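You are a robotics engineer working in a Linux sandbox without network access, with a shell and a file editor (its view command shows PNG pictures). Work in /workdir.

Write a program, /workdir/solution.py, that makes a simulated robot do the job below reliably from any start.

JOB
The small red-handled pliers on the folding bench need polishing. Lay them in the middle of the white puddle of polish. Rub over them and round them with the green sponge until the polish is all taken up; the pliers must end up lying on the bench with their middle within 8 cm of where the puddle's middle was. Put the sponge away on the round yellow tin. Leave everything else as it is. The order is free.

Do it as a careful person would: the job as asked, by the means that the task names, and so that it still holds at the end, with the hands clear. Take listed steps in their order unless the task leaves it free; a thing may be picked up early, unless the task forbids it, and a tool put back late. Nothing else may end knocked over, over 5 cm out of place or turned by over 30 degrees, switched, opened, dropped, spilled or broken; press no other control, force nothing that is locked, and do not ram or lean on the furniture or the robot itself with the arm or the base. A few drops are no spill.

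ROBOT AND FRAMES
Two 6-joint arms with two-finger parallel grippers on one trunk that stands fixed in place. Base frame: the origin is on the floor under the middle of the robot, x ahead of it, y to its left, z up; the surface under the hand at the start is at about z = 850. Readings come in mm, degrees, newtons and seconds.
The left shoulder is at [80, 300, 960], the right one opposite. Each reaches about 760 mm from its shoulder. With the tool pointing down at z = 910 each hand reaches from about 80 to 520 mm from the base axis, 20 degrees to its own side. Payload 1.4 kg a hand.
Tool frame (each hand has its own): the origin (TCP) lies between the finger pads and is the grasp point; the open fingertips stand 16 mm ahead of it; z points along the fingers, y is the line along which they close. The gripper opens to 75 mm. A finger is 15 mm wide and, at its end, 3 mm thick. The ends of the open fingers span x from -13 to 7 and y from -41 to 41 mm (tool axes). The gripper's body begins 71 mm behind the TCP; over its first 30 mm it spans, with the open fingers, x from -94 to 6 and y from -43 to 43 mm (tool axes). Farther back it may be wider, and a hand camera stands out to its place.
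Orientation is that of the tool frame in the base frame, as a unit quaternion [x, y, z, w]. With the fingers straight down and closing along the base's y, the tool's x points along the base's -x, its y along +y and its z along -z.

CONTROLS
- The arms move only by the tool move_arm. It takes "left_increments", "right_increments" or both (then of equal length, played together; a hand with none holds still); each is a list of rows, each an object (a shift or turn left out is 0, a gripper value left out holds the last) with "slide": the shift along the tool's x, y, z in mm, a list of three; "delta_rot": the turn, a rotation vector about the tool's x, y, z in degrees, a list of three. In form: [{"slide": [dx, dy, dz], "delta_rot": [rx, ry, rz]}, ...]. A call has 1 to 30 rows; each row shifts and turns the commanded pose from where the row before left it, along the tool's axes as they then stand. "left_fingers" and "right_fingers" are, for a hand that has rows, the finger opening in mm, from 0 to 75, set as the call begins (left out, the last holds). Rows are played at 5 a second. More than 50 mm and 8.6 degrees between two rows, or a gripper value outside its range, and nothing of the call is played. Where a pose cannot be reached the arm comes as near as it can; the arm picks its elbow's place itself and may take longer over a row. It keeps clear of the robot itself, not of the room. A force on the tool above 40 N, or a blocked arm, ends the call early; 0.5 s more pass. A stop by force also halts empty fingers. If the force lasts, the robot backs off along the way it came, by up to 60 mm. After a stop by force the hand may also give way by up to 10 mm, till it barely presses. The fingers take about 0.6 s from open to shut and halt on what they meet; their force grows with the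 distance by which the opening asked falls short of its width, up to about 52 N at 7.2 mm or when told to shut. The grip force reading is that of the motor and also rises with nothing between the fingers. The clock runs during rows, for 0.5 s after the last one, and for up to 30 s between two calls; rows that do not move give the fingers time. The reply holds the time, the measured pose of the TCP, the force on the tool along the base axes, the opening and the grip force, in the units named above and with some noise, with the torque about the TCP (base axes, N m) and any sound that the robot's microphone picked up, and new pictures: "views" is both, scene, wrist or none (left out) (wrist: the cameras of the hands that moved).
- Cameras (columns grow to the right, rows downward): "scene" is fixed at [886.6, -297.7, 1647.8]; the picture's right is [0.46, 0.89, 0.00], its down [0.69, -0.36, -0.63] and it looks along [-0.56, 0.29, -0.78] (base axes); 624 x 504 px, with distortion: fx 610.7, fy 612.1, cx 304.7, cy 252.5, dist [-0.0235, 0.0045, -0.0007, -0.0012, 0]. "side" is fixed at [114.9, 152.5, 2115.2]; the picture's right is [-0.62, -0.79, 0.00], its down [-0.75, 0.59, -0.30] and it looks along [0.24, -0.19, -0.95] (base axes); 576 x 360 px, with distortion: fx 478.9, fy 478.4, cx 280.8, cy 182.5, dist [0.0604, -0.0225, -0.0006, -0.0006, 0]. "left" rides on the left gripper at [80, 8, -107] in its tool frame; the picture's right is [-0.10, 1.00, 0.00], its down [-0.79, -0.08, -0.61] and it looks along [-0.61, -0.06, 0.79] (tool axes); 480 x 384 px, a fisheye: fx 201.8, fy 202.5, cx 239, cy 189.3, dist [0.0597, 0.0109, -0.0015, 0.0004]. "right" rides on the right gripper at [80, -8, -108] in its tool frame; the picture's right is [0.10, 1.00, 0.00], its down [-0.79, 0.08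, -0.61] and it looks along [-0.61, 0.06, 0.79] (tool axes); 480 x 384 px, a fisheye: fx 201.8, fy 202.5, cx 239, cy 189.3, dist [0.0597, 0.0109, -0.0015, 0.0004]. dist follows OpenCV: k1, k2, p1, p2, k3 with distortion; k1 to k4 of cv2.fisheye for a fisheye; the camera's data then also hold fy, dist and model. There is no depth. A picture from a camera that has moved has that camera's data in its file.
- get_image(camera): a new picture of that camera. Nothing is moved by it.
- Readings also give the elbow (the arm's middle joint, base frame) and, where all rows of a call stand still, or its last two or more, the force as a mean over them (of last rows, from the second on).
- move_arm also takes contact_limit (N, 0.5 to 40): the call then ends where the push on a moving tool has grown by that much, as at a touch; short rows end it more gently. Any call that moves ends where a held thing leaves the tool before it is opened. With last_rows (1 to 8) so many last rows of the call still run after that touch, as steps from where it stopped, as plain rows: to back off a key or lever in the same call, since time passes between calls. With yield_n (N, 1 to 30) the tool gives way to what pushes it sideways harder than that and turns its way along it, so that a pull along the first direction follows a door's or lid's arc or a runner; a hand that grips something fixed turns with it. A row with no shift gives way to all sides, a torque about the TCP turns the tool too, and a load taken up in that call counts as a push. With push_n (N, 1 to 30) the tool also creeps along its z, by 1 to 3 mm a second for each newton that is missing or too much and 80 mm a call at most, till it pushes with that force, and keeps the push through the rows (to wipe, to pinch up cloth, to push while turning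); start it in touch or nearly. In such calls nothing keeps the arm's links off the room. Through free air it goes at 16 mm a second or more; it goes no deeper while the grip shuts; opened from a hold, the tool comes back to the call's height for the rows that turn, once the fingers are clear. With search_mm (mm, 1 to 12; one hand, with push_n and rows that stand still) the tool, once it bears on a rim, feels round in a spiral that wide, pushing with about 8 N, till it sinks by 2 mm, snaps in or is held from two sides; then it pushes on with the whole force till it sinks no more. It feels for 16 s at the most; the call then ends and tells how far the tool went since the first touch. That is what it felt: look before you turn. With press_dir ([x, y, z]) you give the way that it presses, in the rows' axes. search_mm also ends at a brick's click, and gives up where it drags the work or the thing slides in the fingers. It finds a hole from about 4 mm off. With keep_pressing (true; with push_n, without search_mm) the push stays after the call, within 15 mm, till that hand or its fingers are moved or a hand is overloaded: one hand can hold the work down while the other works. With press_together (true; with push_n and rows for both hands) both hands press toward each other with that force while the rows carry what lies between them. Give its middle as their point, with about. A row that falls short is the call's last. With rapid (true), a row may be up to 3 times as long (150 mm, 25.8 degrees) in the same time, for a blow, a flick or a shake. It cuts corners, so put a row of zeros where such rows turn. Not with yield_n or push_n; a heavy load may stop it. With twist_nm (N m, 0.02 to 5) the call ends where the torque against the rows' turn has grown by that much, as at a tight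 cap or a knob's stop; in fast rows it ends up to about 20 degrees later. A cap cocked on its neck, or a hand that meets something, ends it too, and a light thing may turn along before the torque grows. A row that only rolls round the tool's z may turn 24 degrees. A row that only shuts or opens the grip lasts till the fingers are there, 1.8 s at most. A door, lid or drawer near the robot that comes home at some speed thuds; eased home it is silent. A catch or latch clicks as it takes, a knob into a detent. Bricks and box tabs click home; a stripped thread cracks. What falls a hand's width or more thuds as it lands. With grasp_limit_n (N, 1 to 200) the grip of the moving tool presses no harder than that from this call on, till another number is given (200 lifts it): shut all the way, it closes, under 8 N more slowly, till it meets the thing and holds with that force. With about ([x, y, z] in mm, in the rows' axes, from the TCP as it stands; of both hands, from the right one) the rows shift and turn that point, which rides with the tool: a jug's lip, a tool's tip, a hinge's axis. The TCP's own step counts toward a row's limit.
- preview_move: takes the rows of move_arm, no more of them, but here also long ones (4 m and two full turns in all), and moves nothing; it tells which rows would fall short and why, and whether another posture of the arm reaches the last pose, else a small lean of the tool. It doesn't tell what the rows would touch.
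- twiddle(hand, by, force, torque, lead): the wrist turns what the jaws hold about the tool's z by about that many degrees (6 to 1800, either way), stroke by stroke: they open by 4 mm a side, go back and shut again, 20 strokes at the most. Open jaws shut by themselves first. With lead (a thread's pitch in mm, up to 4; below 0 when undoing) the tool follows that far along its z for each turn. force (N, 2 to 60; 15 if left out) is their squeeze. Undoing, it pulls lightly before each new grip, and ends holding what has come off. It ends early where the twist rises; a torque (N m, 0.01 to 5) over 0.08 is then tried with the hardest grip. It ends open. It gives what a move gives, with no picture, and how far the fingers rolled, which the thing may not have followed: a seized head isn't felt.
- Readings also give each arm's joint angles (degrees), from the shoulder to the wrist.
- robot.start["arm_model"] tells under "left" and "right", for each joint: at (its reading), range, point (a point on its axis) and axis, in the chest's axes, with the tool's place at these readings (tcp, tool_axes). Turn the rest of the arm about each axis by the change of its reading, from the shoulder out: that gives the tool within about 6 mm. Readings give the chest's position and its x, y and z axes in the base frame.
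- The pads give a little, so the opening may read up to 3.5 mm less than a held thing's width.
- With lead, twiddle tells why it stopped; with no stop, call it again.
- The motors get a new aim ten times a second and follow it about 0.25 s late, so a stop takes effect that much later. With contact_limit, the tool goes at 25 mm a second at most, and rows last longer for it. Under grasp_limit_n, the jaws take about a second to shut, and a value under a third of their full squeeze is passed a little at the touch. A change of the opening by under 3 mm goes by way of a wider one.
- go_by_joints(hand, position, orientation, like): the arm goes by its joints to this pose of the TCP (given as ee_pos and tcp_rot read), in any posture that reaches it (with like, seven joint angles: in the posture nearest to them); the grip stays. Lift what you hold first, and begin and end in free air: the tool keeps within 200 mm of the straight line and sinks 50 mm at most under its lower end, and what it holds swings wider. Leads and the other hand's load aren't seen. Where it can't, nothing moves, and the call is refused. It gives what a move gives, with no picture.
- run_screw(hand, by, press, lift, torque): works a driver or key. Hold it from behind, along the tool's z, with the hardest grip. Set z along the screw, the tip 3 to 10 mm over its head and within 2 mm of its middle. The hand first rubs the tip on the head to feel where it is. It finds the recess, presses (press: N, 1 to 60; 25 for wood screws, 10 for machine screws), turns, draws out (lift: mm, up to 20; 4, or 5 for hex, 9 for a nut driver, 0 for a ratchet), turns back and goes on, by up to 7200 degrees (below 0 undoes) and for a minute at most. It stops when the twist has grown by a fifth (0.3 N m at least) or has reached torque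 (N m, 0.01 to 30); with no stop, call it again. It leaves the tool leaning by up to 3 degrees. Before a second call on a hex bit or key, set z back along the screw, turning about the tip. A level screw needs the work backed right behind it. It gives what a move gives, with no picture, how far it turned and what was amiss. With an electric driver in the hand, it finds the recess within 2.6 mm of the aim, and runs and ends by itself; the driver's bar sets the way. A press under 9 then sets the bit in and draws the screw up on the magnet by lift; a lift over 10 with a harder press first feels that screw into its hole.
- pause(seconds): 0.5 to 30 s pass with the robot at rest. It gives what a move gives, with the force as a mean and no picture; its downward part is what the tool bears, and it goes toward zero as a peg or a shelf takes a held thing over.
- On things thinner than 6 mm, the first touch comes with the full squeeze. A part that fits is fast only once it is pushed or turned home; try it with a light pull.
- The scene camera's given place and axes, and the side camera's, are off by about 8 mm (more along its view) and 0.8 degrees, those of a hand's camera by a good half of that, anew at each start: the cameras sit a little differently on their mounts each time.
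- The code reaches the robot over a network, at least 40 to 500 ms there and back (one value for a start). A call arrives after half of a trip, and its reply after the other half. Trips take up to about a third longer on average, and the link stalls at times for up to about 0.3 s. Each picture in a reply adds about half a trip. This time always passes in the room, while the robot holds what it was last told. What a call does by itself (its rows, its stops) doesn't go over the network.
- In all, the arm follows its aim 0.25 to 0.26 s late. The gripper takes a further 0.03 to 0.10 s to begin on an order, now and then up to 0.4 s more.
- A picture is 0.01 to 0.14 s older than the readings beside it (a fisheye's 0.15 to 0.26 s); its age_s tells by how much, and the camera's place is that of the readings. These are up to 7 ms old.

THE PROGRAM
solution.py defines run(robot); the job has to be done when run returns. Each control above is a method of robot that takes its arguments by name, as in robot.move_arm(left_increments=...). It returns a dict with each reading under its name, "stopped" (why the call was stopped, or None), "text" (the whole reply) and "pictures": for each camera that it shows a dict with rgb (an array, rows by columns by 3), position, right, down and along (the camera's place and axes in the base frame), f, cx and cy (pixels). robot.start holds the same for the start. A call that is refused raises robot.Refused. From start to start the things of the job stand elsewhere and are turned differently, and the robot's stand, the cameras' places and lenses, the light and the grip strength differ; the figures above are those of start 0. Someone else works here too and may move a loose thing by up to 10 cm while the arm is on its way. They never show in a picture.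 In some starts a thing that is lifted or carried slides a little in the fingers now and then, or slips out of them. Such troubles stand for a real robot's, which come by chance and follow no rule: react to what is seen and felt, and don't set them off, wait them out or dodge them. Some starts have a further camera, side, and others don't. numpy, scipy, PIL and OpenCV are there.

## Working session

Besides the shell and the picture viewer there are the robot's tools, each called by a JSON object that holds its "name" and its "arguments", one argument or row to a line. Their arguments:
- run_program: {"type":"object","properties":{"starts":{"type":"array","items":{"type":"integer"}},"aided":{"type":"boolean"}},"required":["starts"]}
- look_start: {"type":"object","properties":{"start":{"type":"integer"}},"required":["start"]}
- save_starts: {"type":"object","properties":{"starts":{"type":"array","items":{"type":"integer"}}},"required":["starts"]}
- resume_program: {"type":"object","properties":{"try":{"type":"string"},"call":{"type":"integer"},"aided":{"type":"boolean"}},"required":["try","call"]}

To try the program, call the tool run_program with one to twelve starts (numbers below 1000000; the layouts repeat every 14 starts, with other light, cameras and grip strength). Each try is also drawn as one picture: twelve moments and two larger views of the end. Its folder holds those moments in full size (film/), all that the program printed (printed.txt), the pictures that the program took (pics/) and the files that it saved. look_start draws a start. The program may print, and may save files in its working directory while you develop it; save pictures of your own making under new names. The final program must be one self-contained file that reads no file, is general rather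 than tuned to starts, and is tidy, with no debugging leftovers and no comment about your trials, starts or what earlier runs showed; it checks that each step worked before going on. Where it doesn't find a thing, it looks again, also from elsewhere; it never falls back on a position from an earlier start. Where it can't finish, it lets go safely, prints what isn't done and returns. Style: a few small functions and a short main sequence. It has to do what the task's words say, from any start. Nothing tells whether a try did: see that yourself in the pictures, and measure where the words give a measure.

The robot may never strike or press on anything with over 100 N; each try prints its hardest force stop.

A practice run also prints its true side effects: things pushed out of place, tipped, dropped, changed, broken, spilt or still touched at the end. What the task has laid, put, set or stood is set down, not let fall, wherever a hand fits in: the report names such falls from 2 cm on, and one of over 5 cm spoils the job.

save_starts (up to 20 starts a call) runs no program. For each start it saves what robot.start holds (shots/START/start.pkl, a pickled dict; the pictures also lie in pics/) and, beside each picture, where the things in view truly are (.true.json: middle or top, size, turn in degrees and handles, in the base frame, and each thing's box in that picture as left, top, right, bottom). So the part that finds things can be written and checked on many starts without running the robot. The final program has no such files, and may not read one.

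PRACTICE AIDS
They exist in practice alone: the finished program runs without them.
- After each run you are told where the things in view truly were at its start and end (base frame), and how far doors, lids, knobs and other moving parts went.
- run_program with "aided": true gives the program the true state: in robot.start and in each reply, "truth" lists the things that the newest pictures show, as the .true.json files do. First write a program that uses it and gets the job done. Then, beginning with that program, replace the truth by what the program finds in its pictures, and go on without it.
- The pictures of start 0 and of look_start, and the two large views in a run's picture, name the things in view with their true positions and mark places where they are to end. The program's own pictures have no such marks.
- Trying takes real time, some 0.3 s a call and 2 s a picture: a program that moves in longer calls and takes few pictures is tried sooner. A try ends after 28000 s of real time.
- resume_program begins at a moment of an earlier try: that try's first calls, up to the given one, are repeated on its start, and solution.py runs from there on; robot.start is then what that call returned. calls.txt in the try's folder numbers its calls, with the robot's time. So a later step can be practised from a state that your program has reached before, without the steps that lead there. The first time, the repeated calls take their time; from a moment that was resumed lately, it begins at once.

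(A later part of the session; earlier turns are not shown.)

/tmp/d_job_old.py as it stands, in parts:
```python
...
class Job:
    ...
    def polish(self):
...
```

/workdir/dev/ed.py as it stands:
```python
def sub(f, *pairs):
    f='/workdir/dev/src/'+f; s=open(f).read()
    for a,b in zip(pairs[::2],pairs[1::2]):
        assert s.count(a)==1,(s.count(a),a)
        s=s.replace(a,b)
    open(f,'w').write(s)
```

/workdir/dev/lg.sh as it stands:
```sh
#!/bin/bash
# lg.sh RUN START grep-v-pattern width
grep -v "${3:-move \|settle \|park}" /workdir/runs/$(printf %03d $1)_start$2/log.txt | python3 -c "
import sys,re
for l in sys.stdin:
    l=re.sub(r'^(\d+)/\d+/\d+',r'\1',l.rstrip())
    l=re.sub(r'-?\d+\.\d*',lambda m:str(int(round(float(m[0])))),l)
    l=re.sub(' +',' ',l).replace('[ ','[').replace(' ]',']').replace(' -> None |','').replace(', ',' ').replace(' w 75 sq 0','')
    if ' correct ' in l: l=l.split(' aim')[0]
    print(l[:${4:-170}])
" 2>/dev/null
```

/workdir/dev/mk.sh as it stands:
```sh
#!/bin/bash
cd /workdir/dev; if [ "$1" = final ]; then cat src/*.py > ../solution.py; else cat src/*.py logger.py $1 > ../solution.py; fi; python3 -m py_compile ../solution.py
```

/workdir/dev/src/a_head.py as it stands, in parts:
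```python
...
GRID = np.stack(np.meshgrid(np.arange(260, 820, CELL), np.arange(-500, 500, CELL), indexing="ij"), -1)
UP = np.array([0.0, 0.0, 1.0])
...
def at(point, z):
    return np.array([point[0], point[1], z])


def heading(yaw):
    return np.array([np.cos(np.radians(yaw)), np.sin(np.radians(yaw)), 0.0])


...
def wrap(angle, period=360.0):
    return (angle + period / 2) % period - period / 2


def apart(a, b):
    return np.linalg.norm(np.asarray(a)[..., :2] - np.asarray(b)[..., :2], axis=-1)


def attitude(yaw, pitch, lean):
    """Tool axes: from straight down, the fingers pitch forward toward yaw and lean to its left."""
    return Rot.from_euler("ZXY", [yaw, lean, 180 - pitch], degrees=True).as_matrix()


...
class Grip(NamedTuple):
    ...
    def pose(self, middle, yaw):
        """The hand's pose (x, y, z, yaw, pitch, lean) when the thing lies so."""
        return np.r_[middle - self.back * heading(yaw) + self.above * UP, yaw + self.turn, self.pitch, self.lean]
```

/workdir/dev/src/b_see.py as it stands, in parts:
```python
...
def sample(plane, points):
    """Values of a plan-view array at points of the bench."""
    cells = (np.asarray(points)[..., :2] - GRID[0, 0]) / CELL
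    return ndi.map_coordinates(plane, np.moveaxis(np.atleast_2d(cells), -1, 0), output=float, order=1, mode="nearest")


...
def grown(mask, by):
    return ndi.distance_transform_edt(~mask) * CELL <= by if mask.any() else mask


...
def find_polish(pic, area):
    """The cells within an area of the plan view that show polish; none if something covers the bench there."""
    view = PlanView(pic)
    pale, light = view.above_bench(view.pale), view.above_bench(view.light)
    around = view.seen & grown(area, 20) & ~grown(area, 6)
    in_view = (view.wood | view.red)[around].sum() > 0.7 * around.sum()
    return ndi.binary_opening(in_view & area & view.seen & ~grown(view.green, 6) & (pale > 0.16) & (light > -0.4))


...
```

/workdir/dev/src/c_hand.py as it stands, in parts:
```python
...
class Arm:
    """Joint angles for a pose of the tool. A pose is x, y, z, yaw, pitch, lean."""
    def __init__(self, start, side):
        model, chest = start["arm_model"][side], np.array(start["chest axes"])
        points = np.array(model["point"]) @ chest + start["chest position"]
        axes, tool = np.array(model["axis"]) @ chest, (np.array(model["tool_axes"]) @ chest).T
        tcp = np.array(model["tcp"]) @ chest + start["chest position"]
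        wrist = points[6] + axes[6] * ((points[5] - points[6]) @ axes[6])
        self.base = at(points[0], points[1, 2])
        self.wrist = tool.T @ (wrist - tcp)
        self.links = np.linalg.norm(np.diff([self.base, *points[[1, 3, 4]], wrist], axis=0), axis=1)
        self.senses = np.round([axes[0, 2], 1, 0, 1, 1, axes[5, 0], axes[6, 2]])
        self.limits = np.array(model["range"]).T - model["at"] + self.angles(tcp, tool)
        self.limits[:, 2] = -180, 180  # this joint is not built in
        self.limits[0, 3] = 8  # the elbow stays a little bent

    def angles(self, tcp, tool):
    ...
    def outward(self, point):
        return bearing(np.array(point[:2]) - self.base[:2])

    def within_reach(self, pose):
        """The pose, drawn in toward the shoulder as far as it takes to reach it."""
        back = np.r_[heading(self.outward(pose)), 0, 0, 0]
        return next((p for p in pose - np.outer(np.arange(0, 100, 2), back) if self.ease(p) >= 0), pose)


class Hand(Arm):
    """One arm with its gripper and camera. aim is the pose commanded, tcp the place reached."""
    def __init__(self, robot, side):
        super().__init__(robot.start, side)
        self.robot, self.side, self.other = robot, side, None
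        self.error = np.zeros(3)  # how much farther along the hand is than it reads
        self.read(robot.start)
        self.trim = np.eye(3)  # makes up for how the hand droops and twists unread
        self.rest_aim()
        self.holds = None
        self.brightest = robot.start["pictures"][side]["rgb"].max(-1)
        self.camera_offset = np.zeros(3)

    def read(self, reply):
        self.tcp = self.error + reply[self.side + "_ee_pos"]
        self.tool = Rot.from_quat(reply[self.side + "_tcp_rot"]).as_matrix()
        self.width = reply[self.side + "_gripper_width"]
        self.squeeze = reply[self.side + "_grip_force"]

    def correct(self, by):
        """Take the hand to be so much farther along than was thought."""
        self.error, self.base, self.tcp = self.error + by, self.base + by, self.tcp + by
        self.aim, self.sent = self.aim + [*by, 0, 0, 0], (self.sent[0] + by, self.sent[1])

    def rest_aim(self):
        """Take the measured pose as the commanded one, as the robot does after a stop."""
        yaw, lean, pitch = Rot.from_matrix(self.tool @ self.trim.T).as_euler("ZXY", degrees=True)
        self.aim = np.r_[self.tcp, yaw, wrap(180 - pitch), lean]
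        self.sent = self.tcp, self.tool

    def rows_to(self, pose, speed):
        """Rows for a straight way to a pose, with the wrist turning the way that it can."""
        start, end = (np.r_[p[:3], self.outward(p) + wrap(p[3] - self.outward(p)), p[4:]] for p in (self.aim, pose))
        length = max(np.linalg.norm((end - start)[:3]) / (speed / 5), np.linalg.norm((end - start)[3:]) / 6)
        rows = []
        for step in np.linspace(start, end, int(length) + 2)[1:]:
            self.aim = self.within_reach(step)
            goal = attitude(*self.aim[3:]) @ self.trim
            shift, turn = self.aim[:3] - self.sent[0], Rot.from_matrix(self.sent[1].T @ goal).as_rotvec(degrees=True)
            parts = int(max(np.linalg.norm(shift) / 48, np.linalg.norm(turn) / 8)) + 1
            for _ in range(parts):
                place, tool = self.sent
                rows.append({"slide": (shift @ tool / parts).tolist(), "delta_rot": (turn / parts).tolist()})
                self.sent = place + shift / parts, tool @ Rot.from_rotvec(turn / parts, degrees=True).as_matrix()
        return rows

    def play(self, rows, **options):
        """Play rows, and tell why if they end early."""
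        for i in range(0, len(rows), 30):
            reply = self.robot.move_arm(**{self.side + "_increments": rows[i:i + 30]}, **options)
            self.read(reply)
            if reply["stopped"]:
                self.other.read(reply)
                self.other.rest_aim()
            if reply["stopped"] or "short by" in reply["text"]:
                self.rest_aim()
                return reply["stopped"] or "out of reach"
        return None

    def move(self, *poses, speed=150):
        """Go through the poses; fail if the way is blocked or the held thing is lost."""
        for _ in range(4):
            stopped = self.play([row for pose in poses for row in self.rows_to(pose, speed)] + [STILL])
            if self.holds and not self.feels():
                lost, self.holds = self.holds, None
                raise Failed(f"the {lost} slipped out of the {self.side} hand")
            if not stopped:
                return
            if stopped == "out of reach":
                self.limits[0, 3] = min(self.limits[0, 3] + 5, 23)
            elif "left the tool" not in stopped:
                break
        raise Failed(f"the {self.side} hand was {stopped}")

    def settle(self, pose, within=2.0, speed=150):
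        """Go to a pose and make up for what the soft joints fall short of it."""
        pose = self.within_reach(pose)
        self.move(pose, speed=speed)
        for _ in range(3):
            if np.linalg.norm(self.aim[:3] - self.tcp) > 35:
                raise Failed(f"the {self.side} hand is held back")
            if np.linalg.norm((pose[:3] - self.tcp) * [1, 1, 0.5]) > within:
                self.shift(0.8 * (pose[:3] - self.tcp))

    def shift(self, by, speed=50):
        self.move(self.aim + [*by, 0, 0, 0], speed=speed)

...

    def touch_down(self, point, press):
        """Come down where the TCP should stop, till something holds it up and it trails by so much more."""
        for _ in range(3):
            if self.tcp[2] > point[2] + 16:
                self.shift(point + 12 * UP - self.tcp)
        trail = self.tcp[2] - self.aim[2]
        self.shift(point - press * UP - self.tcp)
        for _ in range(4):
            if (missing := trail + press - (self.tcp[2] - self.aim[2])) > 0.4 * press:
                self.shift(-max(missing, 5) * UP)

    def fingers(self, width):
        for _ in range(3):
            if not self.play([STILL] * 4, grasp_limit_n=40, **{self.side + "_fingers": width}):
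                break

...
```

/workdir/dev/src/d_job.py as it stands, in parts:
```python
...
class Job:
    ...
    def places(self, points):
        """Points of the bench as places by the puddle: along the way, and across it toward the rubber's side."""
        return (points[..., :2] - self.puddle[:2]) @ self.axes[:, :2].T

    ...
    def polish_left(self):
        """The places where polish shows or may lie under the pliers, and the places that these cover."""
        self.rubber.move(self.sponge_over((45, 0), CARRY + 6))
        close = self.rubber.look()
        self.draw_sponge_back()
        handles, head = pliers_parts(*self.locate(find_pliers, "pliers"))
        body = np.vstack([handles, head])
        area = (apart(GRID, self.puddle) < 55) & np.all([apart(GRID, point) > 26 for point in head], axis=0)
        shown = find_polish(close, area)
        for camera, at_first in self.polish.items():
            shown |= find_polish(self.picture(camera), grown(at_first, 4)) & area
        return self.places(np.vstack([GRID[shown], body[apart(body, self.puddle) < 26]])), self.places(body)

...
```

View /workdir/my/a.png

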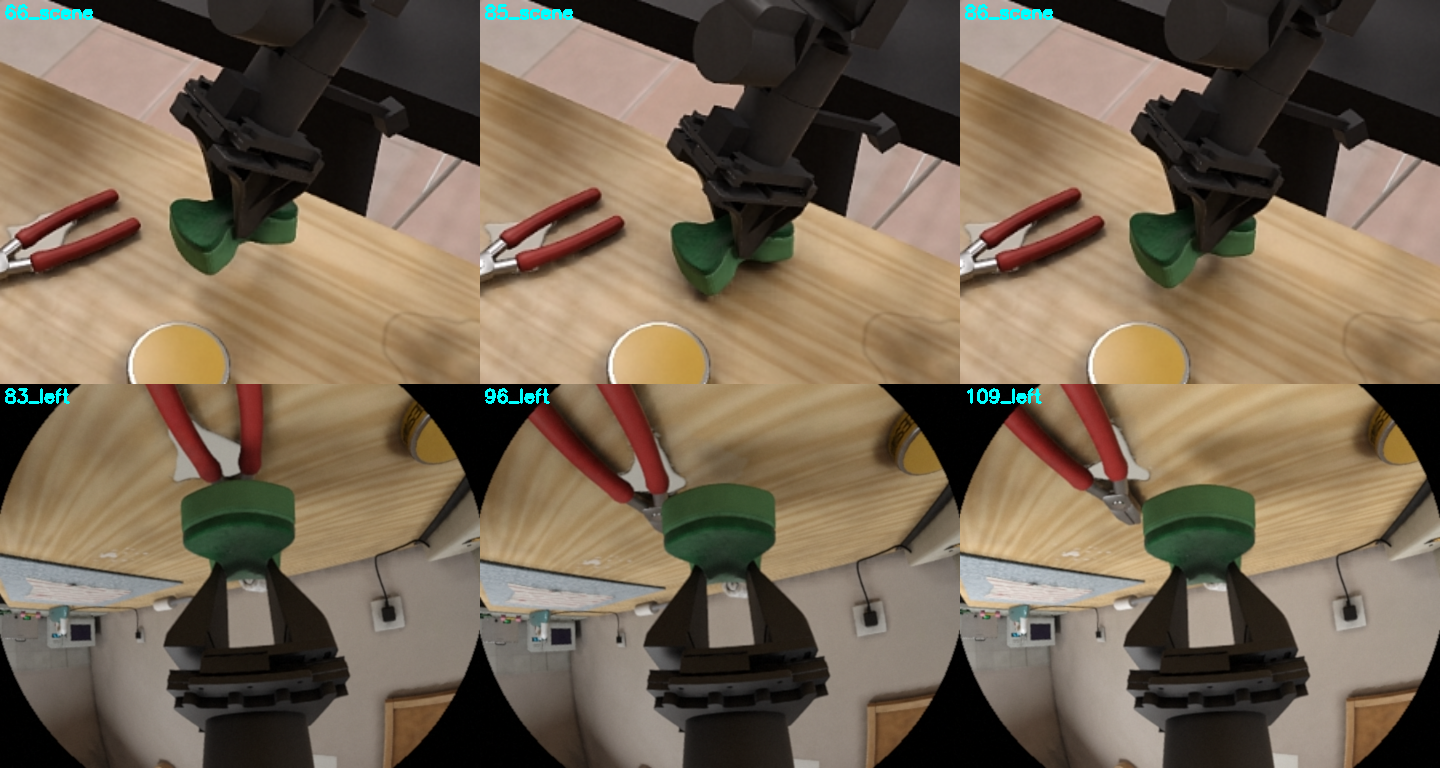

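```bash
cd /workdir/dev; cat > t_err.py <<'E'
import re,sys,numpy as np
for s in sys.argv[2:]:
    L=open(f'/workdir/runs/{int(sys.argv[1]):03d}_start{s}/log.txt').read().split('\n'); out=[]; t=None
    for l in L:
        if m:=re.search(r'TRUE sponge \[(.*?)\]',l): t=np.array(m[1].split(','),float)
        if m:=re.search(r'move left .*aim \[(.*?)\] lag \[(.*?)\] w 2\d',l):
            a=np.array(m[1].split(),float); g=np.array(m[2].split(),float); e=t-a[:3]-g; out.append((int(l.split('/')[0]),e))
    E=np.array([e for n,e in out]); m=np.median(E,0)
    print(s,len(E),'median',m.round(),'sd',E.std(0).round(1),'outliers',[(n,(e-m).round().astype(int).tolist()) for n,e in out if abs(e-m).max()>9][:14])
E
python3 t_err.py 13 0 4 8 9; python3 t_err.py 10 0 1 6 7;  ./lg.sh 13 4 "park\|settle\|look\|TRUE wax\|locate\|agree\|find_s\|find_pl" 110 | awk '$1>=88 && $1<=150' | grep "TRUE pl\|rub \|polish\|text" | grep -v "left$"
```

```text
0 14 median [ 21.   8. -22.] sd [2.7 3.3 4.6] outliers [(124, [0, -8, 11])]
4 50 median [-1.  5. -9.] sd [ 7.1  4.9 12.1] outliers [(82, [10, -7, 28]), (84, [-25, 11, -27]), (95, [9, -11, 30]), (97, [-14, 6, -15]), (108, [10, -12, 30]), (110, [-24, 10, -25]), (121, [12, -14, 37]), (123, [-20, 9, -23]), (134, [10, -12, 31]), (136, [-14, 6, -17])]
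8 33 median [  2.   5. -12.] sd [0.9 2.1 1.6] outliers []
9 39 median [-6. 13. -2.] sd [0.8 1.6 1.5] outliers []
0 0 median nan sd nan outliers []
1 38 median [ -2.   8. -14.] sd [10.5  5.4 15.1] outliers [(117, [-7, 2, -17]), (119, [11, 0, 5]), (131, [-10, 4, -18]), (133, [22, -7, 27]), (136, [-10, 3, -17]), (138, [24, -9, 31]), (141, [-11, 4, -20]), (143, [24, -9, 30]), (146, [-9, 3, -16]), (148, [25, -9, 31]), (151, [-8, 4, -14]), (153, [21, -6, 24]), (156, [-9, 3, -17]), (169, [-9, 3, -16])]
6 43 median [ 2. -1. -9.] sd [2.4 1.5 1.4] outliers []
7 24 median [  2.   4. -10.] sd [1.2 1.8 0.9] outliers []
93 TRUE pliers [486 -102 858] [-28 1]
94 TRUE pliers [485 -102 858] [-27 1]
98 find_polish <96_left> cells2016 -> cells0
99 find_polish <99_scene> cells675 -> cells91
100 find_polish <100_side> cells741 -> cells49
100 polish_left -> (arr(63 2),arr(80 2))
100 rub ((-12,33),(-12,-19),(-12,-11),(34,-11),(-36,-11),(34,-1),(-36,-1),(34,-11))
106 TRUE pliers [474 -111 858] [-29 1]
111 find_polish <109_left> cells2172 -> cells0
112 find_polish <112_scene> cells675 -> cells0
113 find_polish <113_side> cells741 -> cells5
113 polish_left -> ([[13 -27]
113 rub ((-18,30),(-18,-25),(-18,-17),(50,-17),(-20,-17),(50,-7),(-20,-7),(50,-17))
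119 TRUE pliers [471 -115 858] [-31 1]
120 TRUE pliers [470 -115 858] [-31 1]
124 find_polish <122_left> cells2241 -> cells0
125 find_polish <125_scene> cells675 -> cells0
126 find_polish <126_side> cells741 -> cells0
126 polish_left -> ([],arr(80 2))
126 rub ((-19,30),(-19,-22),(-19,-14),(35,-14),(-35,-14),(35,18),(-35,18),(35,-14))
137 find_polish <135_left> cells2238 -> cells0
138 find_polish <138_scene> cells675 -> cells0
139 find_polish <139_side> cells741 -> cells0
139 polish_left -> ([],arr(80 2))
numpy/_core/fromnumeric.py:3860: RuntimeWarning: Mean of empty slice.
  return _methods._mean(a, axis=axis, dtype=dtype,
numpy/_core/_methods.py:144: RuntimeWarning: invalid value encountered in scalar divide
  ret = ret.dtype.type(ret / rcount)
numpy/_core/_methods.py:222: RuntimeWarning: Degrees of freedom <= 0 for slice
  ret = _var(a, axis=axis, dtype=dtype, out=out, ddof=ddof,
numpy/_core/_methods.py:180: RuntimeWarning: invalid value encountered in divide
  arrmean = um.true_divide(arrmean, div, out=arrmean,
numpy/_core/_methods.py:214: RuntimeWarning: invalid value encountered in scalar divide
  ret = ret.dtype.type(ret / rcount)
```

```bash
cd /workdir/dev; cat > x_probe.py <<'E'

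def run(robot):
    h = Hand.__new__(Hand); Arm.__init__(h, robot.start, "left"); h.side="left"; h.error=np.zeros(3); h.trim=np.eye(3); h.read(robot.start); h.rest_aim()
    def sp(r): return np.array([o["centre"] for o in r["truth"] if o["name"]=="sponge"][0])
    r=robot.pause(seconds=2); h.read(r); e0=sp(r)-h.tcp
    home=h.aim+[0,0,40,0,0,0]; out=np.r_[heading(h.outward(home)),0,0,0]; side=np.r_[heading(h.outward(home)+90),0,0,0]; up=np.r_[UP,0,0,0]
    def go(tag,pose,speed):
        rows=h.rows_to(pose,speed)
        r=robot.move_arm(left_increments=rows); t0=r["time_s"]; s=""
        for i in range(5):
            h.read(r); e=sp(r)-h.tcp-e0
            s+=" | %.1fs lagz %.0f err %.0f,%.0f"%(r["time_s"]-t0,h.tcp[2]-h.aim[2],e@out[:3],e[2])
            if i<4: r=robot.pause(seconds=0.5)
        print(tag,speed,len(rows),s, np.round(r["left_joint angles"]).astype(int).tolist())
    go("home",home,50)
    for speed in (150,50):
        go("out30",home+30*out,speed); go("in160",home-130*out,speed); go("out130",home,speed)
    go("side",home+100*side,150); go("back",home,150); go("up",home+50*up,150); go("down",home,150)
E
./mk.sh x_probe.py
```

```text
(no output)
```

{"name": "resume_program", "arguments": {
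  "try": "013_start4",
  "call": 81,
  "aided": true
}}

```text
start 4: the program ran to its end; ended at 193 s after 56 calls; force stops 0; side effects: wax sponge is still touched; picture: runs/014_start4/film.png
truly, at the start (base frame, mm): pliers middle [504.0, -169.0, 858.0], turned -20.0 degrees; folding bench top [688.0, -300.0, 850.0], turned -90.0 degrees; sponge middle [389.0, 161.0, 866.0]; wax tin middle [569.0, 119.0, 859.0], turned 100.0 degrees; shoe middle [508.0, 381.0, 887.0], turned -90.0 degrees; shoe middle [508.0, 499.0, 887.0], turned -90.0 degrees; shoe dryer dial middle [738.0, 255.0, 914.0], turned to 0.0 degrees (shut 0.0, open 90.0); ironing pad middle [578.0, -700.0, 854.0], turned -90.0 degrees; tea towel middle [578.0, -703.0, 859.0], its own corners [[429.0, -506.0, 859.0], [429.0, -868.0, 862.0], [709.0, -887.0, 860.0], [708.0, -526.0, 865.0]], 100% lying open
truly, at the end (base frame, mm): pliers middle [520.0, -53.0, 858.0], turned -25.0 degrees; folding bench top [688.0, -300.0, 850.0], turned -90.0 degrees; sponge middle [525.0, -39.0, 961.0]; wax tin middle [569.0, 119.0, 859.0], turned 100.0 degrees; shoe dryer dial middle [738.0, 255.0, 914.0], turned to 0.0 degrees (shut 0.0, open 90.0); rolled socks middle [850.0, -200.0, 880.0], turned 0.0 degrees; shoe middle [508.0, 381.0, 887.0], turned -90.0 degrees
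truly, parts that move: shoe dryer dial turns from 0 (shut) to 90 (open) degrees: 0 at the start, 0 to 0 on the way, 0 at the end
home 50 5  | 0.0s lagz 7 err -0,0 | 1.2s lagz 7 err -0,0 | 2.4s lagz 7 err -0,0 | 3.5s lagz 7 err -0,0 | 4.7s lagz 7 err -0,0 [37, 52, 0, 39, 55, 96, 8]
out30 150 1  | 0.0s lagz 8 err 7,17 | 1.2s lagz -1 err -2,0 | 2.3s lagz -4 err -4,-2 | 3.5s lagz -3 err -4,-2 | 4.7s lagz -3 err -4,-2 [37, 61, 0, 23, 64, 96, 8]
in160 150 5  | 0.0s lagz 8 err -37,-48 | 1.2s lagz 0 err -8,-10 | 2.4s lagz 3 err 1,3 | 3.5s lagz 5 err 1,2 | 4.7s lagz 5 err 1,3 [37, 16, 0, 97, 34, 96, 8]
out130 150 5  | 0.0s lagz 15 err 4,10 | 1.1s lagz 18 err 0,1 | 2.3s lagz 18 err 0,1 | 3.5s lagz 18 err 0,2 | 4.7s lagz 18 err 0,2 [37, 51, 0, 38, 56, 96, 8]
out30 50 3  | 0.0s lagz -1 err 10,27 | 1.1s lagz -2 err -3,-2 | 2.3s lagz -2 err -3,-2 | 3.5s lagz -2 err -3,-2 | 4.6s lagz -2 err -3,-2 [37, 61, 0, 23, 64, 96, 8]
in160 50 15  | 0.0s lagz 4 err 1,2 | 1.2s lagz 4 err 1,3 | 2.4s lagz 4 err 1,3 | 3.6s lagz 4 err 1,3 | 4.8s lagz 4 err 1,3 [37, 16, 0, 95, 35, 96, 8]
out130 50 13  | 0.0s lagz 19 err -0,2 | 1.3s lagz 19 err -0,1 | 2.5s lagz 19 err -0,1 | 3.7s lagz 19 err -0,1 | 4.9s lagz 19 err -0,1 [37, 51, 0, 38, 56, 96, 8]
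side 150 4  | 0.0s lagz 13 err 0,7 | 1.2s lagz 17 err -2,1 | 2.3s lagz 17 err -2,1 | 3.5s lagz 17 err -2,2 | 4.7s lagz 17 err -2,2 [26, 55, 0, 30, 59, 90, -1]
back 150 4  | 0.0s lagz -2 err -1,0 | 1.2s lagz -1 err 0,-1 | 2.4s lagz -1 err 0,0 | 3.5s lagz -1 err 0,0 | 4.7s lagz -0 err 0,-0 [37, 52, 0, 41, 55, 96, 7]
up 150 2  | 0.0s lagz -2 err 8,22 | 1.2s lagz 9 err -2,-0 | 2.4s lagz 9 err -2,-1 | 3.5s lagz 9 err -2,-1 | 4.7s lagz 8 err -2,-1 [37, 54, 0, 23, 69, 96, 7]
down 150 2  | 0.0s lagz 23 err -13,-23 | 1.2s lagz 16 err -1,1 | 2.4s lagz 16 err -1,2 | 3.6s lagz 16 err -0,2 | 4.7s lagz 16 err -0,2 [37, 50, 0, 40, 55, 96, 8]
```

```bash
cd /workdir/dev; python3 - <<'E'
s=open('x_probe.py').read()
s=s[:s.index('    for speed in')].replace('range(5)','range(3)').replace('i<4','i<2')+'''    for speed in (30,15):
        go("out30",home+30*out,speed); go("in30",home,speed)
    go("in60",home-60*out,150); go("in100",home-160*out,150); go("out100",home-60*out,150); go("in30",home-90*out,150); go("out30",home-60*out,150)
    go("in60",home-120*out,75); go("out60",home-60*out,75); go("up",home-60*out+50*up,150); go("down",home-60*out,150)
    go("out90",home+30*out,30); go("in160",home-130*out,100)
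'''
open('x_probe.py','w').write(s)
E
./mk.sh x_probe.py
```

```text
(no output)
```

{"name": "resume_program", "arguments": {
  "try": "013_start4",
  "call": 81,
  "aided": true
}}

```text
start 4: the program ran to its end; ended at 186 s after 49 calls; force stops 0; side effects: wax sponge is still touched; picture: runs/015_start4/film.png
truly, at the start (base frame, mm): pliers middle [504.0, -169.0, 858.0], turned -20.0 degrees; folding bench top [688.0, -300.0, 850.0], turned -90.0 degrees; sponge middle [389.0, 161.0, 866.0]; wax tin middle [569.0, 119.0, 859.0], turned 100.0 degrees; shoe middle [508.0, 381.0, 887.0], turned -90.0 degrees; shoe middle [508.0, 499.0, 887.0], turned -90.0 degrees; shoe dryer dial middle [738.0, 255.0, 914.0], turned to 0.0 degrees (shut 0.0, open 90.0); ironing pad middle [578.0, -700.0, 854.0], turned -90.0 degrees; tea towel middle [578.0, -703.0, 859.0], its own corners [[429.0, -506.0, 859.0], [429.0, -868.0, 862.0], [709.0, -887.0, 860.0], [708.0, -526.0, 865.0]], 100% lying open
truly, at the end (base frame, mm): pliers middle [520.0, -53.0, 858.0], turned -25.0 degrees; folding bench top [688.0, -300.0, 850.0], turned -90.0 degrees; sponge middle [417.0, 41.0, 942.0]; wax tin middle [569.0, 119.0, 859.0], turned 100.0 degrees; shoe middle [508.0, 381.0, 887.0], turned -90.0 degrees; shoe dryer dial middle [738.0, 255.0, 914.0], turned to 0.0 degrees (shut 0.0, open 90.0)
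truly, parts that move: shoe dryer dial turns from 0 (shut) to 90 (open) degrees: 0 at the start, 0 to 0 on the way, 0 at the end
home 50 5  | 0.0s lagz 5 err -1,1 | 1.2s lagz 5 err -1,0 | 2.3s lagz 5 err -1,0 [37, 52, 0, 40, 55, 96, 8]
out30 30 5  | 0.0s lagz 6 err 5,15 | 1.2s lagz 3 err -4,-1 | 2.4s lagz 3 err -4,-1 [37, 61, 0, 23, 64, 96, 8]
in30 30 2  | 0.0s lagz 11 err -16,-26 | 1.2s lagz 16 err -1,1 | 2.3s lagz 17 err -1,1 [37, 50, 0, 40, 55, 96, 8]
out30 15 10  | 0.0s lagz 6 err -3,-1 | 1.2s lagz 5 err -3,-1 | 2.5s lagz 5 err -3,-2 [37, 60, 0, 23, 64, 96, 8]
in30 15 4  | 0.0s lagz 1 err -14,-23 | 1.2s lagz 0 err -1,-1 | 2.4s lagz 0 err -1,0 [37, 52, 0, 40, 55, 96, 8]
in60 150 2  | 0.0s lagz -1 err -4,-5 | 1.2s lagz -6 err 1,0 | 2.4s lagz -6 err 1,0 [37, 33, 0, 74, 42, 96, 8]
in100 150 4  | 0.0s lagz 5 err 1,3 | 1.2s lagz 5 err 1,3 | 2.3s lagz 5 err 1,2 [37, 10, 0, 103, 33, 96, 8]
out100 150 4  | 0.0s lagz 11 err 1,3 | 1.2s lagz 12 err -0,3 | 2.4s lagz 12 err -0,3 [37, 31, 0, 73, 41, 96, 8]
in30 150 2  | 0.0s lagz 4 err 1,2 | 1.2s lagz 4 err 1,2 | 2.4s lagz 4 err 1,2 [37, 25, 0, 83, 38, 96, 8]
out30 150 2  | 0.0s lagz 11 err 1,2 | 1.2s lagz 12 err 1,2 | 2.4s lagz 12 err 1,2 [37, 31, 0, 73, 41, 96, 8]
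in60 75 4  | 0.0s lagz 5 err 0,2 | 1.2s lagz 5 err 0,2 | 2.3s lagz 5 err 0,2 [37, 19, 0, 92, 36, 96, 8]
out60 75 4  | 0.0s lagz 12 err 1,2 | 1.1s lagz 12 err 0,2 | 2.3s lagz 12 err 0,2 [37, 31, 0, 73, 41, 96, 8]
up 150 2  | 0.0s lagz 14 err 0,2 | 1.2s lagz 14 err 0,2 | 2.4s lagz 14 err 0,2 [37, 32, 0, 59, 54, 96, 8]
down 150 2  | 0.0s lagz 13 err 1,2 | 1.2s lagz 13 err 1,2 | 2.3s lagz 12 err 1,2 [37, 32, 0, 72, 42, 96, 8]
out90 30 15  | 0.0s lagz 2 err 8,21 | 1.2s lagz -2 err -3,-2 | 2.3s lagz -2 err -3,-2 [37, 61, 0, 22, 64, 96, 8]
in160 100 8  | 0.0s lagz -0 err -27,-31 | 1.2s lagz -4 err 1,2 | 2.4s lagz -4 err 1,2 [37, 16, 0, 97, 35, 96, 8]
```

```bash
cd /workdir/dev; python3 - <<'E'
from ed import sub
s=open('src/c_hand.py').read()
a=s.index('    def rows_to'); b=s.index('    def play')
s=s[:a]+'''    def rows_to(self, pose, speed):
        """Rows for a straight way to a pose. They are short where the elbow is nearly straight, or it would sway."""
        start, end = (np.r_[p[:3], self.outward(p) + wrap(p[3] - self.outward(p)), p[4:]] for p in (self.aim, pose))
        way = np.array([start, *map(self.within_reach, np.linspace(start, end, 30)[1:])])
        bend = np.log([max(self.angles(p[:3], attitude(*p[3:]))[3], 10) for p in way])
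        shifts, turns = np.linalg.norm(np.diff(way, axis=0).reshape(-1, 2, 3), axis=2).T
        count = np.r_[0, np.max([shifts * 5 / speed, turns / 6, abs(np.diff(bend)) / 0.08], axis=0).cumsum()]
        rows = []
        for row in np.linspace(0, count[-1], int(count[-1]) + 2)[1:]:
            self.aim = np.array([np.interp(row, count, values) for values in way.T])
            (place, tool), self.sent = self.sent, (self.aim[:3], attitude(*self.aim[3:]) @ self.trim)
            rows.append({"slide": ((self.aim[:3] - place) @ tool).tolist(),
                         "delta_rot": Rot.from_matrix(tool.T @ self.sent[1]).as_rotvec(degrees=True).tolist()})
        return rows

'''+s[b:]
a=s.index('    def touch_down'); b=s.index('    def fingers')
s=s[:a]+'''    def touch_down(self, point, press):
        """Come down where the TCP should stop, till something holds it up and it trails its aim by press more."""
        if self.tcp[2] > point[2] + 16:
            self.shift(point + 12 * UP - self.tcp)
        trail = np.clip(self.tcp[2] - self.aim[2], 3, 12)
        for again in range(6):
            missing = trail + press - (self.tcp[2] - self.aim[2])
            if again and missing < 0.4 * press:
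                return
            self.shift(at(point - self.tcp, min(point[2] - self.tcp[2], 0) - max(missing, 5)))

'''+s[b:]
a=s.index('    def correct'); b=s.index('    def rows_to')
s=s[:a]+'''    def correct(self, by):
        """Take the hand to be so much farther along than was thought."""
        self.error, self.base, self.tcp = self.error + by, self.base + by, self.tcp + by
        self.aim = self.aim + [*by, 0, 0, 0]

    def level(self, tilt):
        """Take the hand to be tilted so that something level looks tilted by so much."""
        commanded = attitude(*self.aim[3:]) @ self.trim
        self.trim = self.trim @ self.tool.T @ tilt @ self.tool
        self.set_aim(self.aim[:3], commanded)

    def set_aim(self, tcp, tool):
        yaw, lean, pitch = Rot.from_matrix(tool @ self.trim.T).as_euler("ZXY", degrees=True)
        self.aim = np.r_[tcp, yaw, wrap(180 - pitch), lean]

'''+s[b:]
open('src/c_hand.py','w').write(s)
sub('c_hand.py','''            self.aim = np.array([np.interp(row, count, values) for values in way.T])
            (place, tool), self.sent = self.sent, (self.aim[:3], attitude(*self.aim[3:]) @ self.trim)
            rows.append({"slide": ((self.aim[:3] - place) @ tool).tolist(),
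                         "delta_rot": Rot.from_matrix(tool.T @ self.sent[1]).as_rotvec(degrees=True).tolist()})
''','''            place, tool = self.aim[:3], attitude(*self.aim[3:]) @ self.trim
            self.aim = np.array([np.interp(row, count, values) for values in way.T])
            turn = Rot.from_matrix(tool.T @ attitude(*self.aim[3:]) @ self.trim).as_rotvec(degrees=True)
            rows.append({"slide": ((self.aim[:3] - place) @ tool).tolist(), "delta_rot": turn.tolist()})
''','''        self.rest_aim()
        self.holds = None''','''        self.set_aim(self.tcp, self.tool)
        self.holds = self.grip = None''',
'''            if reply["stopped"]:
                self.other.read(reply)
                self.other.rest_aim()
            if reply["stopped"] or "short by" in reply["text"]:
                self.rest_aim()
''','''            if reply["stopped"] or "short by" in reply["text"]:
                for hand in (self, self.other):
                    hand.read(reply)
                    hand.set_aim(hand.tcp, hand.tool)
''','"""Play rows, and tell why if they end early."""','"""Play rows, and tell why if they end early: both hands then aim at where they are."""',
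'''        for _ in range(4):
            stopped =''','''        for _ in range(20):
            stopped =''','''            if stopped == "out of reach":
                self.limits[0, 3] = min(self.limits[0, 3] + 5, 23)
''','''            if stopped == "out of reach" and self.limits[0, 3] < 28:
                self.limits[0, 3] += 5
''','self.limits[0, 3] = 8 ','self.limits[0, 3] = 18 ','np.arange(0, 100, 2)','np.r_[0:30:1, 30:120:3]')
sub('b_see.py','(view.wood | view.red)[around]','(view.wood | view.red | view.green)[around]')
sub('d_job.py','''        return self.places(np.vstack([GRID[shown], body[apart(body, self.puddle) < 26]])), self.places(body)''',
'''        wet = grown(np.any([apart(GRID, self.puddle) < 24, *self.polish.values()], axis=0), 4)
        return self.places(np.vstack([GRID[shown], body[sample(wet, body) > 0.5]])), self.places(body)''')
E
./mk.sh
```

```text
(no output)
```

{"name": "run_program", "arguments": {
  "starts": [0,1,2,4,5,6,10,11,12,13],
  "aided": true
}}

```text
start 0: the program ran to its end; ended at 618 s after 233 calls; force stops 0; side effects: none; picture: runs/016_start0/film.png
truly, at the start (base frame, mm): pliers middle [454.0, -261.0, 858.0], turned 3.0 degrees; folding bench top [738.0, -400.0, 850.0], turned -90.0 degrees; sponge middle [462.0, 93.0, 866.0]; wax tin middle [687.0, 18.0, 859.0], turned 64.0 degrees; shoe middle [558.0, 281.0, 887.0], turned -90.0 degrees; shoe middle [558.0, 399.0, 887.0], turned -90.0 degrees; shoe dryer dial middle [788.0, 155.0, 914.0], turned to 0.0 degrees (shut 0.0, open 90.0)
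truly, at the end (base frame, mm): pliers middle [569.0, -162.0, 858.0], turned -42.0 degrees; folding bench top [738.0, -400.0, 850.0], turned -90.0 degrees; sponge middle [683.0, 21.0, 884.0]; wax tin middle [687.0, 18.0, 859.0], turned 64.0 degrees; shoe middle [558.0, 281.0, 887.0], turned -90.0 degrees; shoe middle [558.0, 399.0, 887.0], turned -90.0 degrees
truly, parts that move: shoe dryer dial turns from 0 (shut) to 90 (open) degrees: 0 at the start, 0 to 0 on the way, 0 at the end; shoe dryer lid turns from 0 (shut) to 100 (open) degrees: -0 at the start, -0 to -0 on the way, -0 at the end
Trouble: polish is left.

start 1: the program ran to its end; ended at 274 s after 144 calls; force stops 0; side effects: none; picture: runs/016_start1/film.png
truly, at the start (base frame, mm): pliers middle [404.0, -184.0, 858.0], turned -166.0 degrees; folding bench top [688.0, -250.0, 850.0], turned -90.0 degrees; sponge middle [474.0, 156.0, 866.0]; wax tin middle [594.0, 300.0, 859.0], turned 160.0 degrees; shoe middle [508.0, 431.0, 887.0], turned -90.0 degrees; shoe middle [508.0, 549.0, 887.0], turned -90.0 degrees; shoe dryer dial middle [738.0, 305.0, 914.0], turned to 0.0 degrees (shut 0.0, open 90.0); ironing pad middle [578.0, -650.0, 854.0], turned -90.0 degrees; tea towel middle [578.0, -653.0, 859.0], its own corners [[429.0, -456.0, 859.0], [429.0, -818.0, 862.0], [709.0, -837.0, 860.0], [708.0, -476.0, 865.0]], 100% lying open
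truly, at the end (base frame, mm): pliers middle [519.0, -2.0, 858.0], turned 172.0 degrees; folding bench top [688.0, -250.0, 850.0], turned -90.0 degrees; sponge middle [607.0, 303.0, 884.0]; wax tin middle [594.0, 300.0, 859.0], turned 160.0 degrees; shoe middle [508.0, 431.0, 887.0], turned -90.0 degrees; shoe middle [508.0, 549.0, 887.0], turned -90.0 degrees
truly, parts that move: shoe dryer dial turns from 0 (shut) to 90 (open) degrees: 0 at the start, 0 to 0 on the way, 0 at the end; shoe dryer lid turns from 0 (shut) to 100 (open) degrees: -0 at the start, -0 to -0 on the way, -0 at the end

start 2: the program ran to its end; ended at 318 s after 196 calls; force stops 0; side effects: none; picture: runs/016_start2/film.png
truly, at the start (base frame, mm): pliers middle [525.0, -188.0, 858.0], turned 39.0 degrees; folding bench top [688.0, -250.0, 850.0], turned -90.0 degrees; sponge middle [381.0, 97.0, 866.0]; wax tin middle [613.0, 244.0, 859.0], turned -37.0 degrees; shoe middle [508.0, 431.0, 887.0], turned -90.0 degrees; shoe middle [508.0, 549.0, 887.0], turned -90.0 degrees; shoe dryer dial middle [738.0, 305.0, 914.0], turned to 0.0 degrees (shut 0.0, open 90.0); ironing pad middle [578.0, -650.0, 854.0], turned -90.0 degrees; tea towel middle [578.0, -653.0, 859.0], its own corners [[429.0, -456.0, 859.0], [429.0, -818.0, 862.0], [709.0, -837.0, 860.0], [708.0, -476.0, 865.0]], 100% lying open
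truly, at the end (base frame, mm): pliers middle [520.0, -21.0, 858.0], turned -6.0 degrees; folding bench top [688.0, -250.0, 850.0], turned -90.0 degrees; sponge middle [614.0, 247.0, 884.0]; wax tin middle [613.0, 244.0, 859.0], turned -37.0 degrees; shoe middle [508.0, 431.0, 887.0], turned -90.0 degrees; shoe middle [508.0, 549.0, 887.0], turned -90.0 degrees
truly, parts that move: shoe dryer dial turns from 0 (shut) to 90 (open) degrees: 0 at the start, 0 to 0 on the way, 0 at the end; shoe dryer lid turns from 0 (shut) to 100 (open) degrees: -0 at the start, -0 to -0 on the way, -0 at the end
Trouble: the pliers are not where they were seen.

start 4: the program ran to its end; ended at 320 s after 162 calls; force stops 0; side effects: none; picture: runs/016_start4/film.png
truly, at the start (base frame, mm): pliers middle [504.0, -169.0, 858.0], turned -20.0 degrees; folding bench top [688.0, -300.0, 850.0], turned -90.0 degrees; sponge middle [389.0, 161.0, 866.0]; wax tin middle [569.0, 119.0, 859.0], turned 100.0 degrees; shoe middle [508.0, 381.0, 887.0], turned -90.0 degrees; shoe middle [508.0, 499.0, 887.0], turned -90.0 degrees; shoe dryer dial middle [738.0, 255.0, 914.0], turned to 0.0 degrees (shut 0.0, open 90.0); ironing pad middle [578.0, -700.0, 854.0], turned -90.0 degrees; tea towel middle [578.0, -703.0, 859.0], its own corners [[429.0, -506.0, 859.0], [429.0, -868.0, 862.0], [709.0, -887.0, 860.0], [708.0, -526.0, 865.0]], 100% lying open
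truly, at the end (base frame, mm): pliers middle [514.0, -68.0, 858.0], turned -31.0 degrees; folding bench top [688.0, -300.0, 850.0], turned -90.0 degrees; sponge middle [566.0, 120.0, 884.0]; wax tin middle [569.0, 119.0, 859.0], turned 100.0 degrees; shoe middle [508.0, 381.0, 887.0], turned -90.0 degrees; shoe middle [508.0, 499.0, 887.0], turned -90.0 degrees
truly, parts that move: shoe dryer dial turns from 0 (shut) to 90 (open) degrees: 0 at the start, 0 to 0 on the way, 0 at the end

start 5: the program ran to its end; ended at 300 s after 145 calls; force stops 0; side effects: none; picture: runs/016_start5/film.png
truly, at the start (base frame, mm): pliers middle [425.0, -103.0, 858.0], turned -100.0 degrees; folding bench top [688.0, -300.0, 850.0], turned -90.0 degrees; sponge middle [431.0, 83.0, 866.0]; wax tin middle [515.0, 200.0, 859.0], turned 6.0 degrees; shoe middle [508.0, 381.0, 887.0], turned -90.0 degrees; shoe middle [508.0, 499.0, 887.0], turned -90.0 degrees; shoe dryer dial middle [738.0, 255.0, 914.0], turned to 0.0 degrees (shut 0.0, open 90.0); ironing pad middle [578.0, -700.0, 854.0], turned -90.0 degrees; tea towel middle [578.0, -703.0, 859.0], its own corners [[429.0, -506.0, 859.0], [429.0, -868.0, 862.0], [709.0, -887.0, 860.0], [708.0, -526.0, 865.0]], 100% lying open
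truly, at the end (base frame, mm): pliers middle [520.0, -50.0, 858.0], turned 147.0 degrees; folding bench top [688.0, -300.0, 850.0], turned -90.0 degrees; sponge middle [528.0, 201.0, 884.0]; wax tin middle [515.0, 200.0, 859.0], turned 6.0 degrees; shoe middle [508.0, 381.0, 887.0], turned -90.0 degrees; shoe middle [508.0, 499.0, 887.0], turned -90.0 degrees
truly, parts that move: shoe dryer dial turns from 0 (shut) to 90 (open) degrees: 0 at the start, 0 to 0 on the way, 0 at the end; shoe dryer lid turns from 0 (shut) to 100 (open) degrees: -0 at the start, -0 to -0 on the way, -0 at the end

start 6: the program ran to its end; ended at 256 s after 142 calls; force stops 0; side effects: none; picture: runs/016_start6/film.png
truly, at the start (base frame, mm): pliers middle [446.0, -265.0, 858.0], turned -167.0 degrees; folding bench top [688.0, -250.0, 850.0], turned -90.0 degrees; sponge middle [395.0, 20.0, 866.0]; wax tin middle [545.0, 241.0, 859.0], turned 117.0 degrees; shoe middle [508.0, 431.0, 887.0], turned -90.0 degrees; shoe middle [508.0, 549.0, 887.0], turned -90.0 degrees; shoe dryer dial middle [738.0, 305.0, 914.0], turned to 0.0 degrees (shut 0.0, open 90.0); ironing pad middle [578.0, -650.0, 854.0], turned -90.0 degrees; tea towel middle [578.0, -653.0, 859.0], its own corners [[429.0, -456.0, 859.0], [429.0, -818.0, 862.0], [709.0, -837.0, 860.0], [708.0, -476.0, 865.0]], 100% lying open
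truly, at the end (base frame, mm): pliers middle [526.0, 6.0, 858.0], turned 180.0 degrees; folding bench top [688.0, -250.0, 850.0], turned -90.0 degrees; sponge middle [549.0, 242.0, 884.0]; wax tin middle [545.0, 241.0, 859.0], turned 117.0 degrees; shoe middle [508.0, 431.0, 887.0], turned -90.0 degrees; shoe middle [508.0, 549.0, 887.0], turned -90.0 degrees
truly, parts that move: shoe dryer dial turns from 0 (shut) to 90 (open) degrees: 0 at the start, 0 to 0 on the way, 0 at the end; shoe dryer lid turns from 0 (shut) to 100 (open) degrees: -0 at the start, -0 to -0 on the way, -0 at the end

start 10: the program ran to its end; ended at 365 s after 210 calls; force stops 0; side effects: none; picture: runs/016_start10/film.png
truly, at the start (base frame, mm): pliers middle [403.0, -222.0, 858.0], turned -166.0 degrees; folding bench top [688.0, -300.0, 850.0], turned -90.0 degrees; sponge middle [409.0, 110.0, 866.0]; wax tin middle [682.0, 118.0, 859.0], turned -103.0 degrees; shoe middle [508.0, 381.0, 887.0], turned -90.0 degrees; shoe middle [508.0, 499.0, 887.0], turned -90.0 degrees; shoe dryer dial middle [738.0, 255.0, 914.0], turned to 0.0 degrees (shut 0.0, open 90.0); ironing pad middle [578.0, -700.0, 854.0], turned -90.0 degrees; tea towel middle [578.0, -703.0, 859.0], its own corners [[429.0, -506.0, 859.0], [429.0, -868.0, 862.0], [709.0, -887.0, 860.0], [708.0, -526.0, 865.0]], 100% lying open
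truly, at the end (base frame, mm): pliers middle [524.0, -51.0, 858.0], turned 157.0 degrees; folding bench top [688.0, -300.0, 850.0], turned -90.0 degrees; sponge middle [688.0, 125.0, 884.0]; wax tin middle [682.0, 118.0, 859.0], turned -103.0 degrees; shoe middle [508.0, 381.0, 887.0], turned -90.0 degrees; shoe middle [508.0, 499.0, 887.0], turned -90.0 degrees
truly, parts that move: shoe dryer dial turns from 0 (shut) to 90 (open) degrees: 0 at the start, 0 to 0 on the way, 0 at the end; shoe dryer lid turns from 0 (shut) to 100 (open) degrees: -0 at the start, -0 to -0 on the way, -0 at the end
Trouble: polish is left.

start 11: the program ran to its end; ended at 289 s after 141 calls; force stops 0; side effects: none; picture: runs/016_start11/film.png
truly, at the start (base frame, mm): pliers middle [585.0, -230.0, 858.0], turned 91.0 degrees; folding bench top [688.0, -250.0, 850.0], turned -90.0 degrees; sponge middle [462.0, 255.0, 866.0]; wax tin middle [636.0, 168.0, 859.0], turned 155.0 degrees; shoe middle [508.0, 431.0, 887.0], turned -90.0 degrees; shoe middle [508.0, 549.0, 887.0], turned -90.0 degrees; shoe dryer dial middle [738.0, 305.0, 914.0], turned to 0.0 degrees (shut 0.0, open 90.0); ironing pad middle [578.0, -650.0, 854.0], turned -90.0 degrees; tea towel middle [578.0, -653.0, 859.0], its own corners [[429.0, -456.0, 859.0], [429.0, -818.0, 862.0], [709.0, -837.0, 860.0], [708.0, -476.0, 865.0]], 100% lying open
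truly, at the end (base frame, mm): pliers middle [521.0, -14.0, 858.0], turned -2.0 degrees; folding bench top [688.0, -250.0, 850.0], turned -90.0 degrees; sponge middle [645.0, 170.0, 884.0]; wax tin middle [636.0, 168.0, 859.0], turned 155.0 degrees; shoe middle [508.0, 431.0, 887.0], turned -90.0 degrees; shoe middle [508.0, 549.0, 887.0], turned -90.0 degrees
truly, parts that move: shoe dryer dial turns from 0 (shut) to 90 (open) degrees: 0 at the start, 0 to 0 on the way, 0 at the end; shoe dryer lid turns from 0 (shut) to 100 (open) degrees: -0 at the start, -0 to -0 on the way, -0 at the end

start 12: the program ran to its end; ended at 403 s after 191 calls; force stops 0; side effects: none; picture: runs/016_start12/film.png
truly, at the start (base frame, mm): pliers middle [409.0, -93.0, 858.0], turned -79.0 degrees; folding bench top [688.0, -250.0, 850.0], turned -90.0 degrees; sponge middle [396.0, 189.0, 866.0]; wax tin middle [638.0, 195.0, 859.0], turned -8.0 degrees; shoe middle [508.0, 431.0, 887.0], turned -90.0 degrees; shoe middle [508.0, 549.0, 887.0], turned -90.0 degrees; shoe dryer dial middle [738.0, 305.0, 914.0], turned to 0.0 degrees (shut 0.0, open 90.0); ironing pad middle [578.0, -650.0, 854.0], turned -90.0 degrees; tea towel middle [578.0, -653.0, 859.0], its own corners [[429.0, -456.0, 859.0], [429.0, -818.0, 862.0], [709.0, -837.0, 860.0], [708.0, -476.0, 865.0]], 100% lying open
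truly, at the end (base frame, mm): pliers middle [517.0, -2.0, 858.0], turned 175.0 degrees; folding bench top [688.0, -250.0, 850.0], turned -90.0 degrees; sponge middle [655.0, 191.0, 884.0]; wax tin middle [641.0, 194.0, 859.0], turned -6.0 degrees; shoe middle [508.0, 431.0, 887.0], turned -90.0 degrees; shoe middle [508.0, 549.0, 887.0], turned -90.0 degrees
truly, parts that move: shoe dryer dial turns from 0 (shut) to 90 (open) degrees: 0 at the start, 0 to 0 on the way, 0 at the end; shoe dryer lid turns from 0 (shut) to 100 (open) degrees: -0 at the start, -0 to -0 on the way, -0 at the end
Trouble: the pliers are not where they were seen.

start 13: the program ran to its end; ended at 246 s after 143 calls; force stops 0; side effects: none; picture: runs/016_start13/film.png
truly, at the start (base frame, mm): pliers middle [532.0, -227.0, 858.0], turned 36.0 degrees; folding bench top [688.0, -300.0, 850.0], turned -90.0 degrees; sponge middle [424.0, 138.0, 866.0]; wax tin middle [688.0, 138.0, 859.0], turned -31.0 degrees; shoe middle [508.0, 381.0, 887.0], turned -90.0 degrees; shoe middle [508.0, 499.0, 887.0], turned -90.0 degrees; shoe dryer dial middle [738.0, 255.0, 914.0], turned to 0.0 degrees (shut 0.0, open 90.0); ironing pad middle [578.0, -700.0, 854.0], turned -90.0 degrees; tea towel middle [578.0, -703.0, 859.0], its own corners [[429.0, -506.0, 859.0], [429.0, -868.0, 862.0], [709.0, -887.0, 860.0], [708.0, -526.0, 865.0]], 100% lying open
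truly, at the end (base frame, mm): pliers middle [521.0, -293.0, 858.0], turned 23.0 degrees; folding bench top [688.0, -300.0, 850.0], turned -90.0 degrees; sponge middle [688.0, 141.0, 884.0]; wax tin middle [688.0, 138.0, 859.0], turned -31.0 degrees; shoe middle [508.0, 381.0, 887.0], turned -90.0 degrees; shoe middle [508.0, 499.0, 887.0], turned -90.0 degrees
truly, parts that move: shoe dryer dial turns from 0 (shut) to 90 (open) degrees: 0 at the start, 0 to 0 on the way, 0 at the end; shoe dryer lid turns from 0 (shut) to 100 (open) degrees: -0 at the start, -0 to -0 on the way, -0 at the end
Trouble: the pliers are not where they were seen.
Trouble: the pliers are not where they were seen.
Trouble: the pliers are not where they were seen.
Trouble: the pliers are not where they were seen.
Not done: laying the pliers in the puddle.
Trouble: the pliers are not where they were seen.
Trouble: the pliers are not where they were seen.
Trouble: the pliers are not where they were seen.
Trouble: the pliers are not where they were seen.
Not done: rubbing over and round the pliers.
Trouble: the pliers are not where they were seen.
Trouble: the pliers are not where they were seen.
Trouble: the pliers are not where they were seen.
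Trouble: the pliers are not where they were seen.
Not done: leaving the pliers where the puddle was.
```

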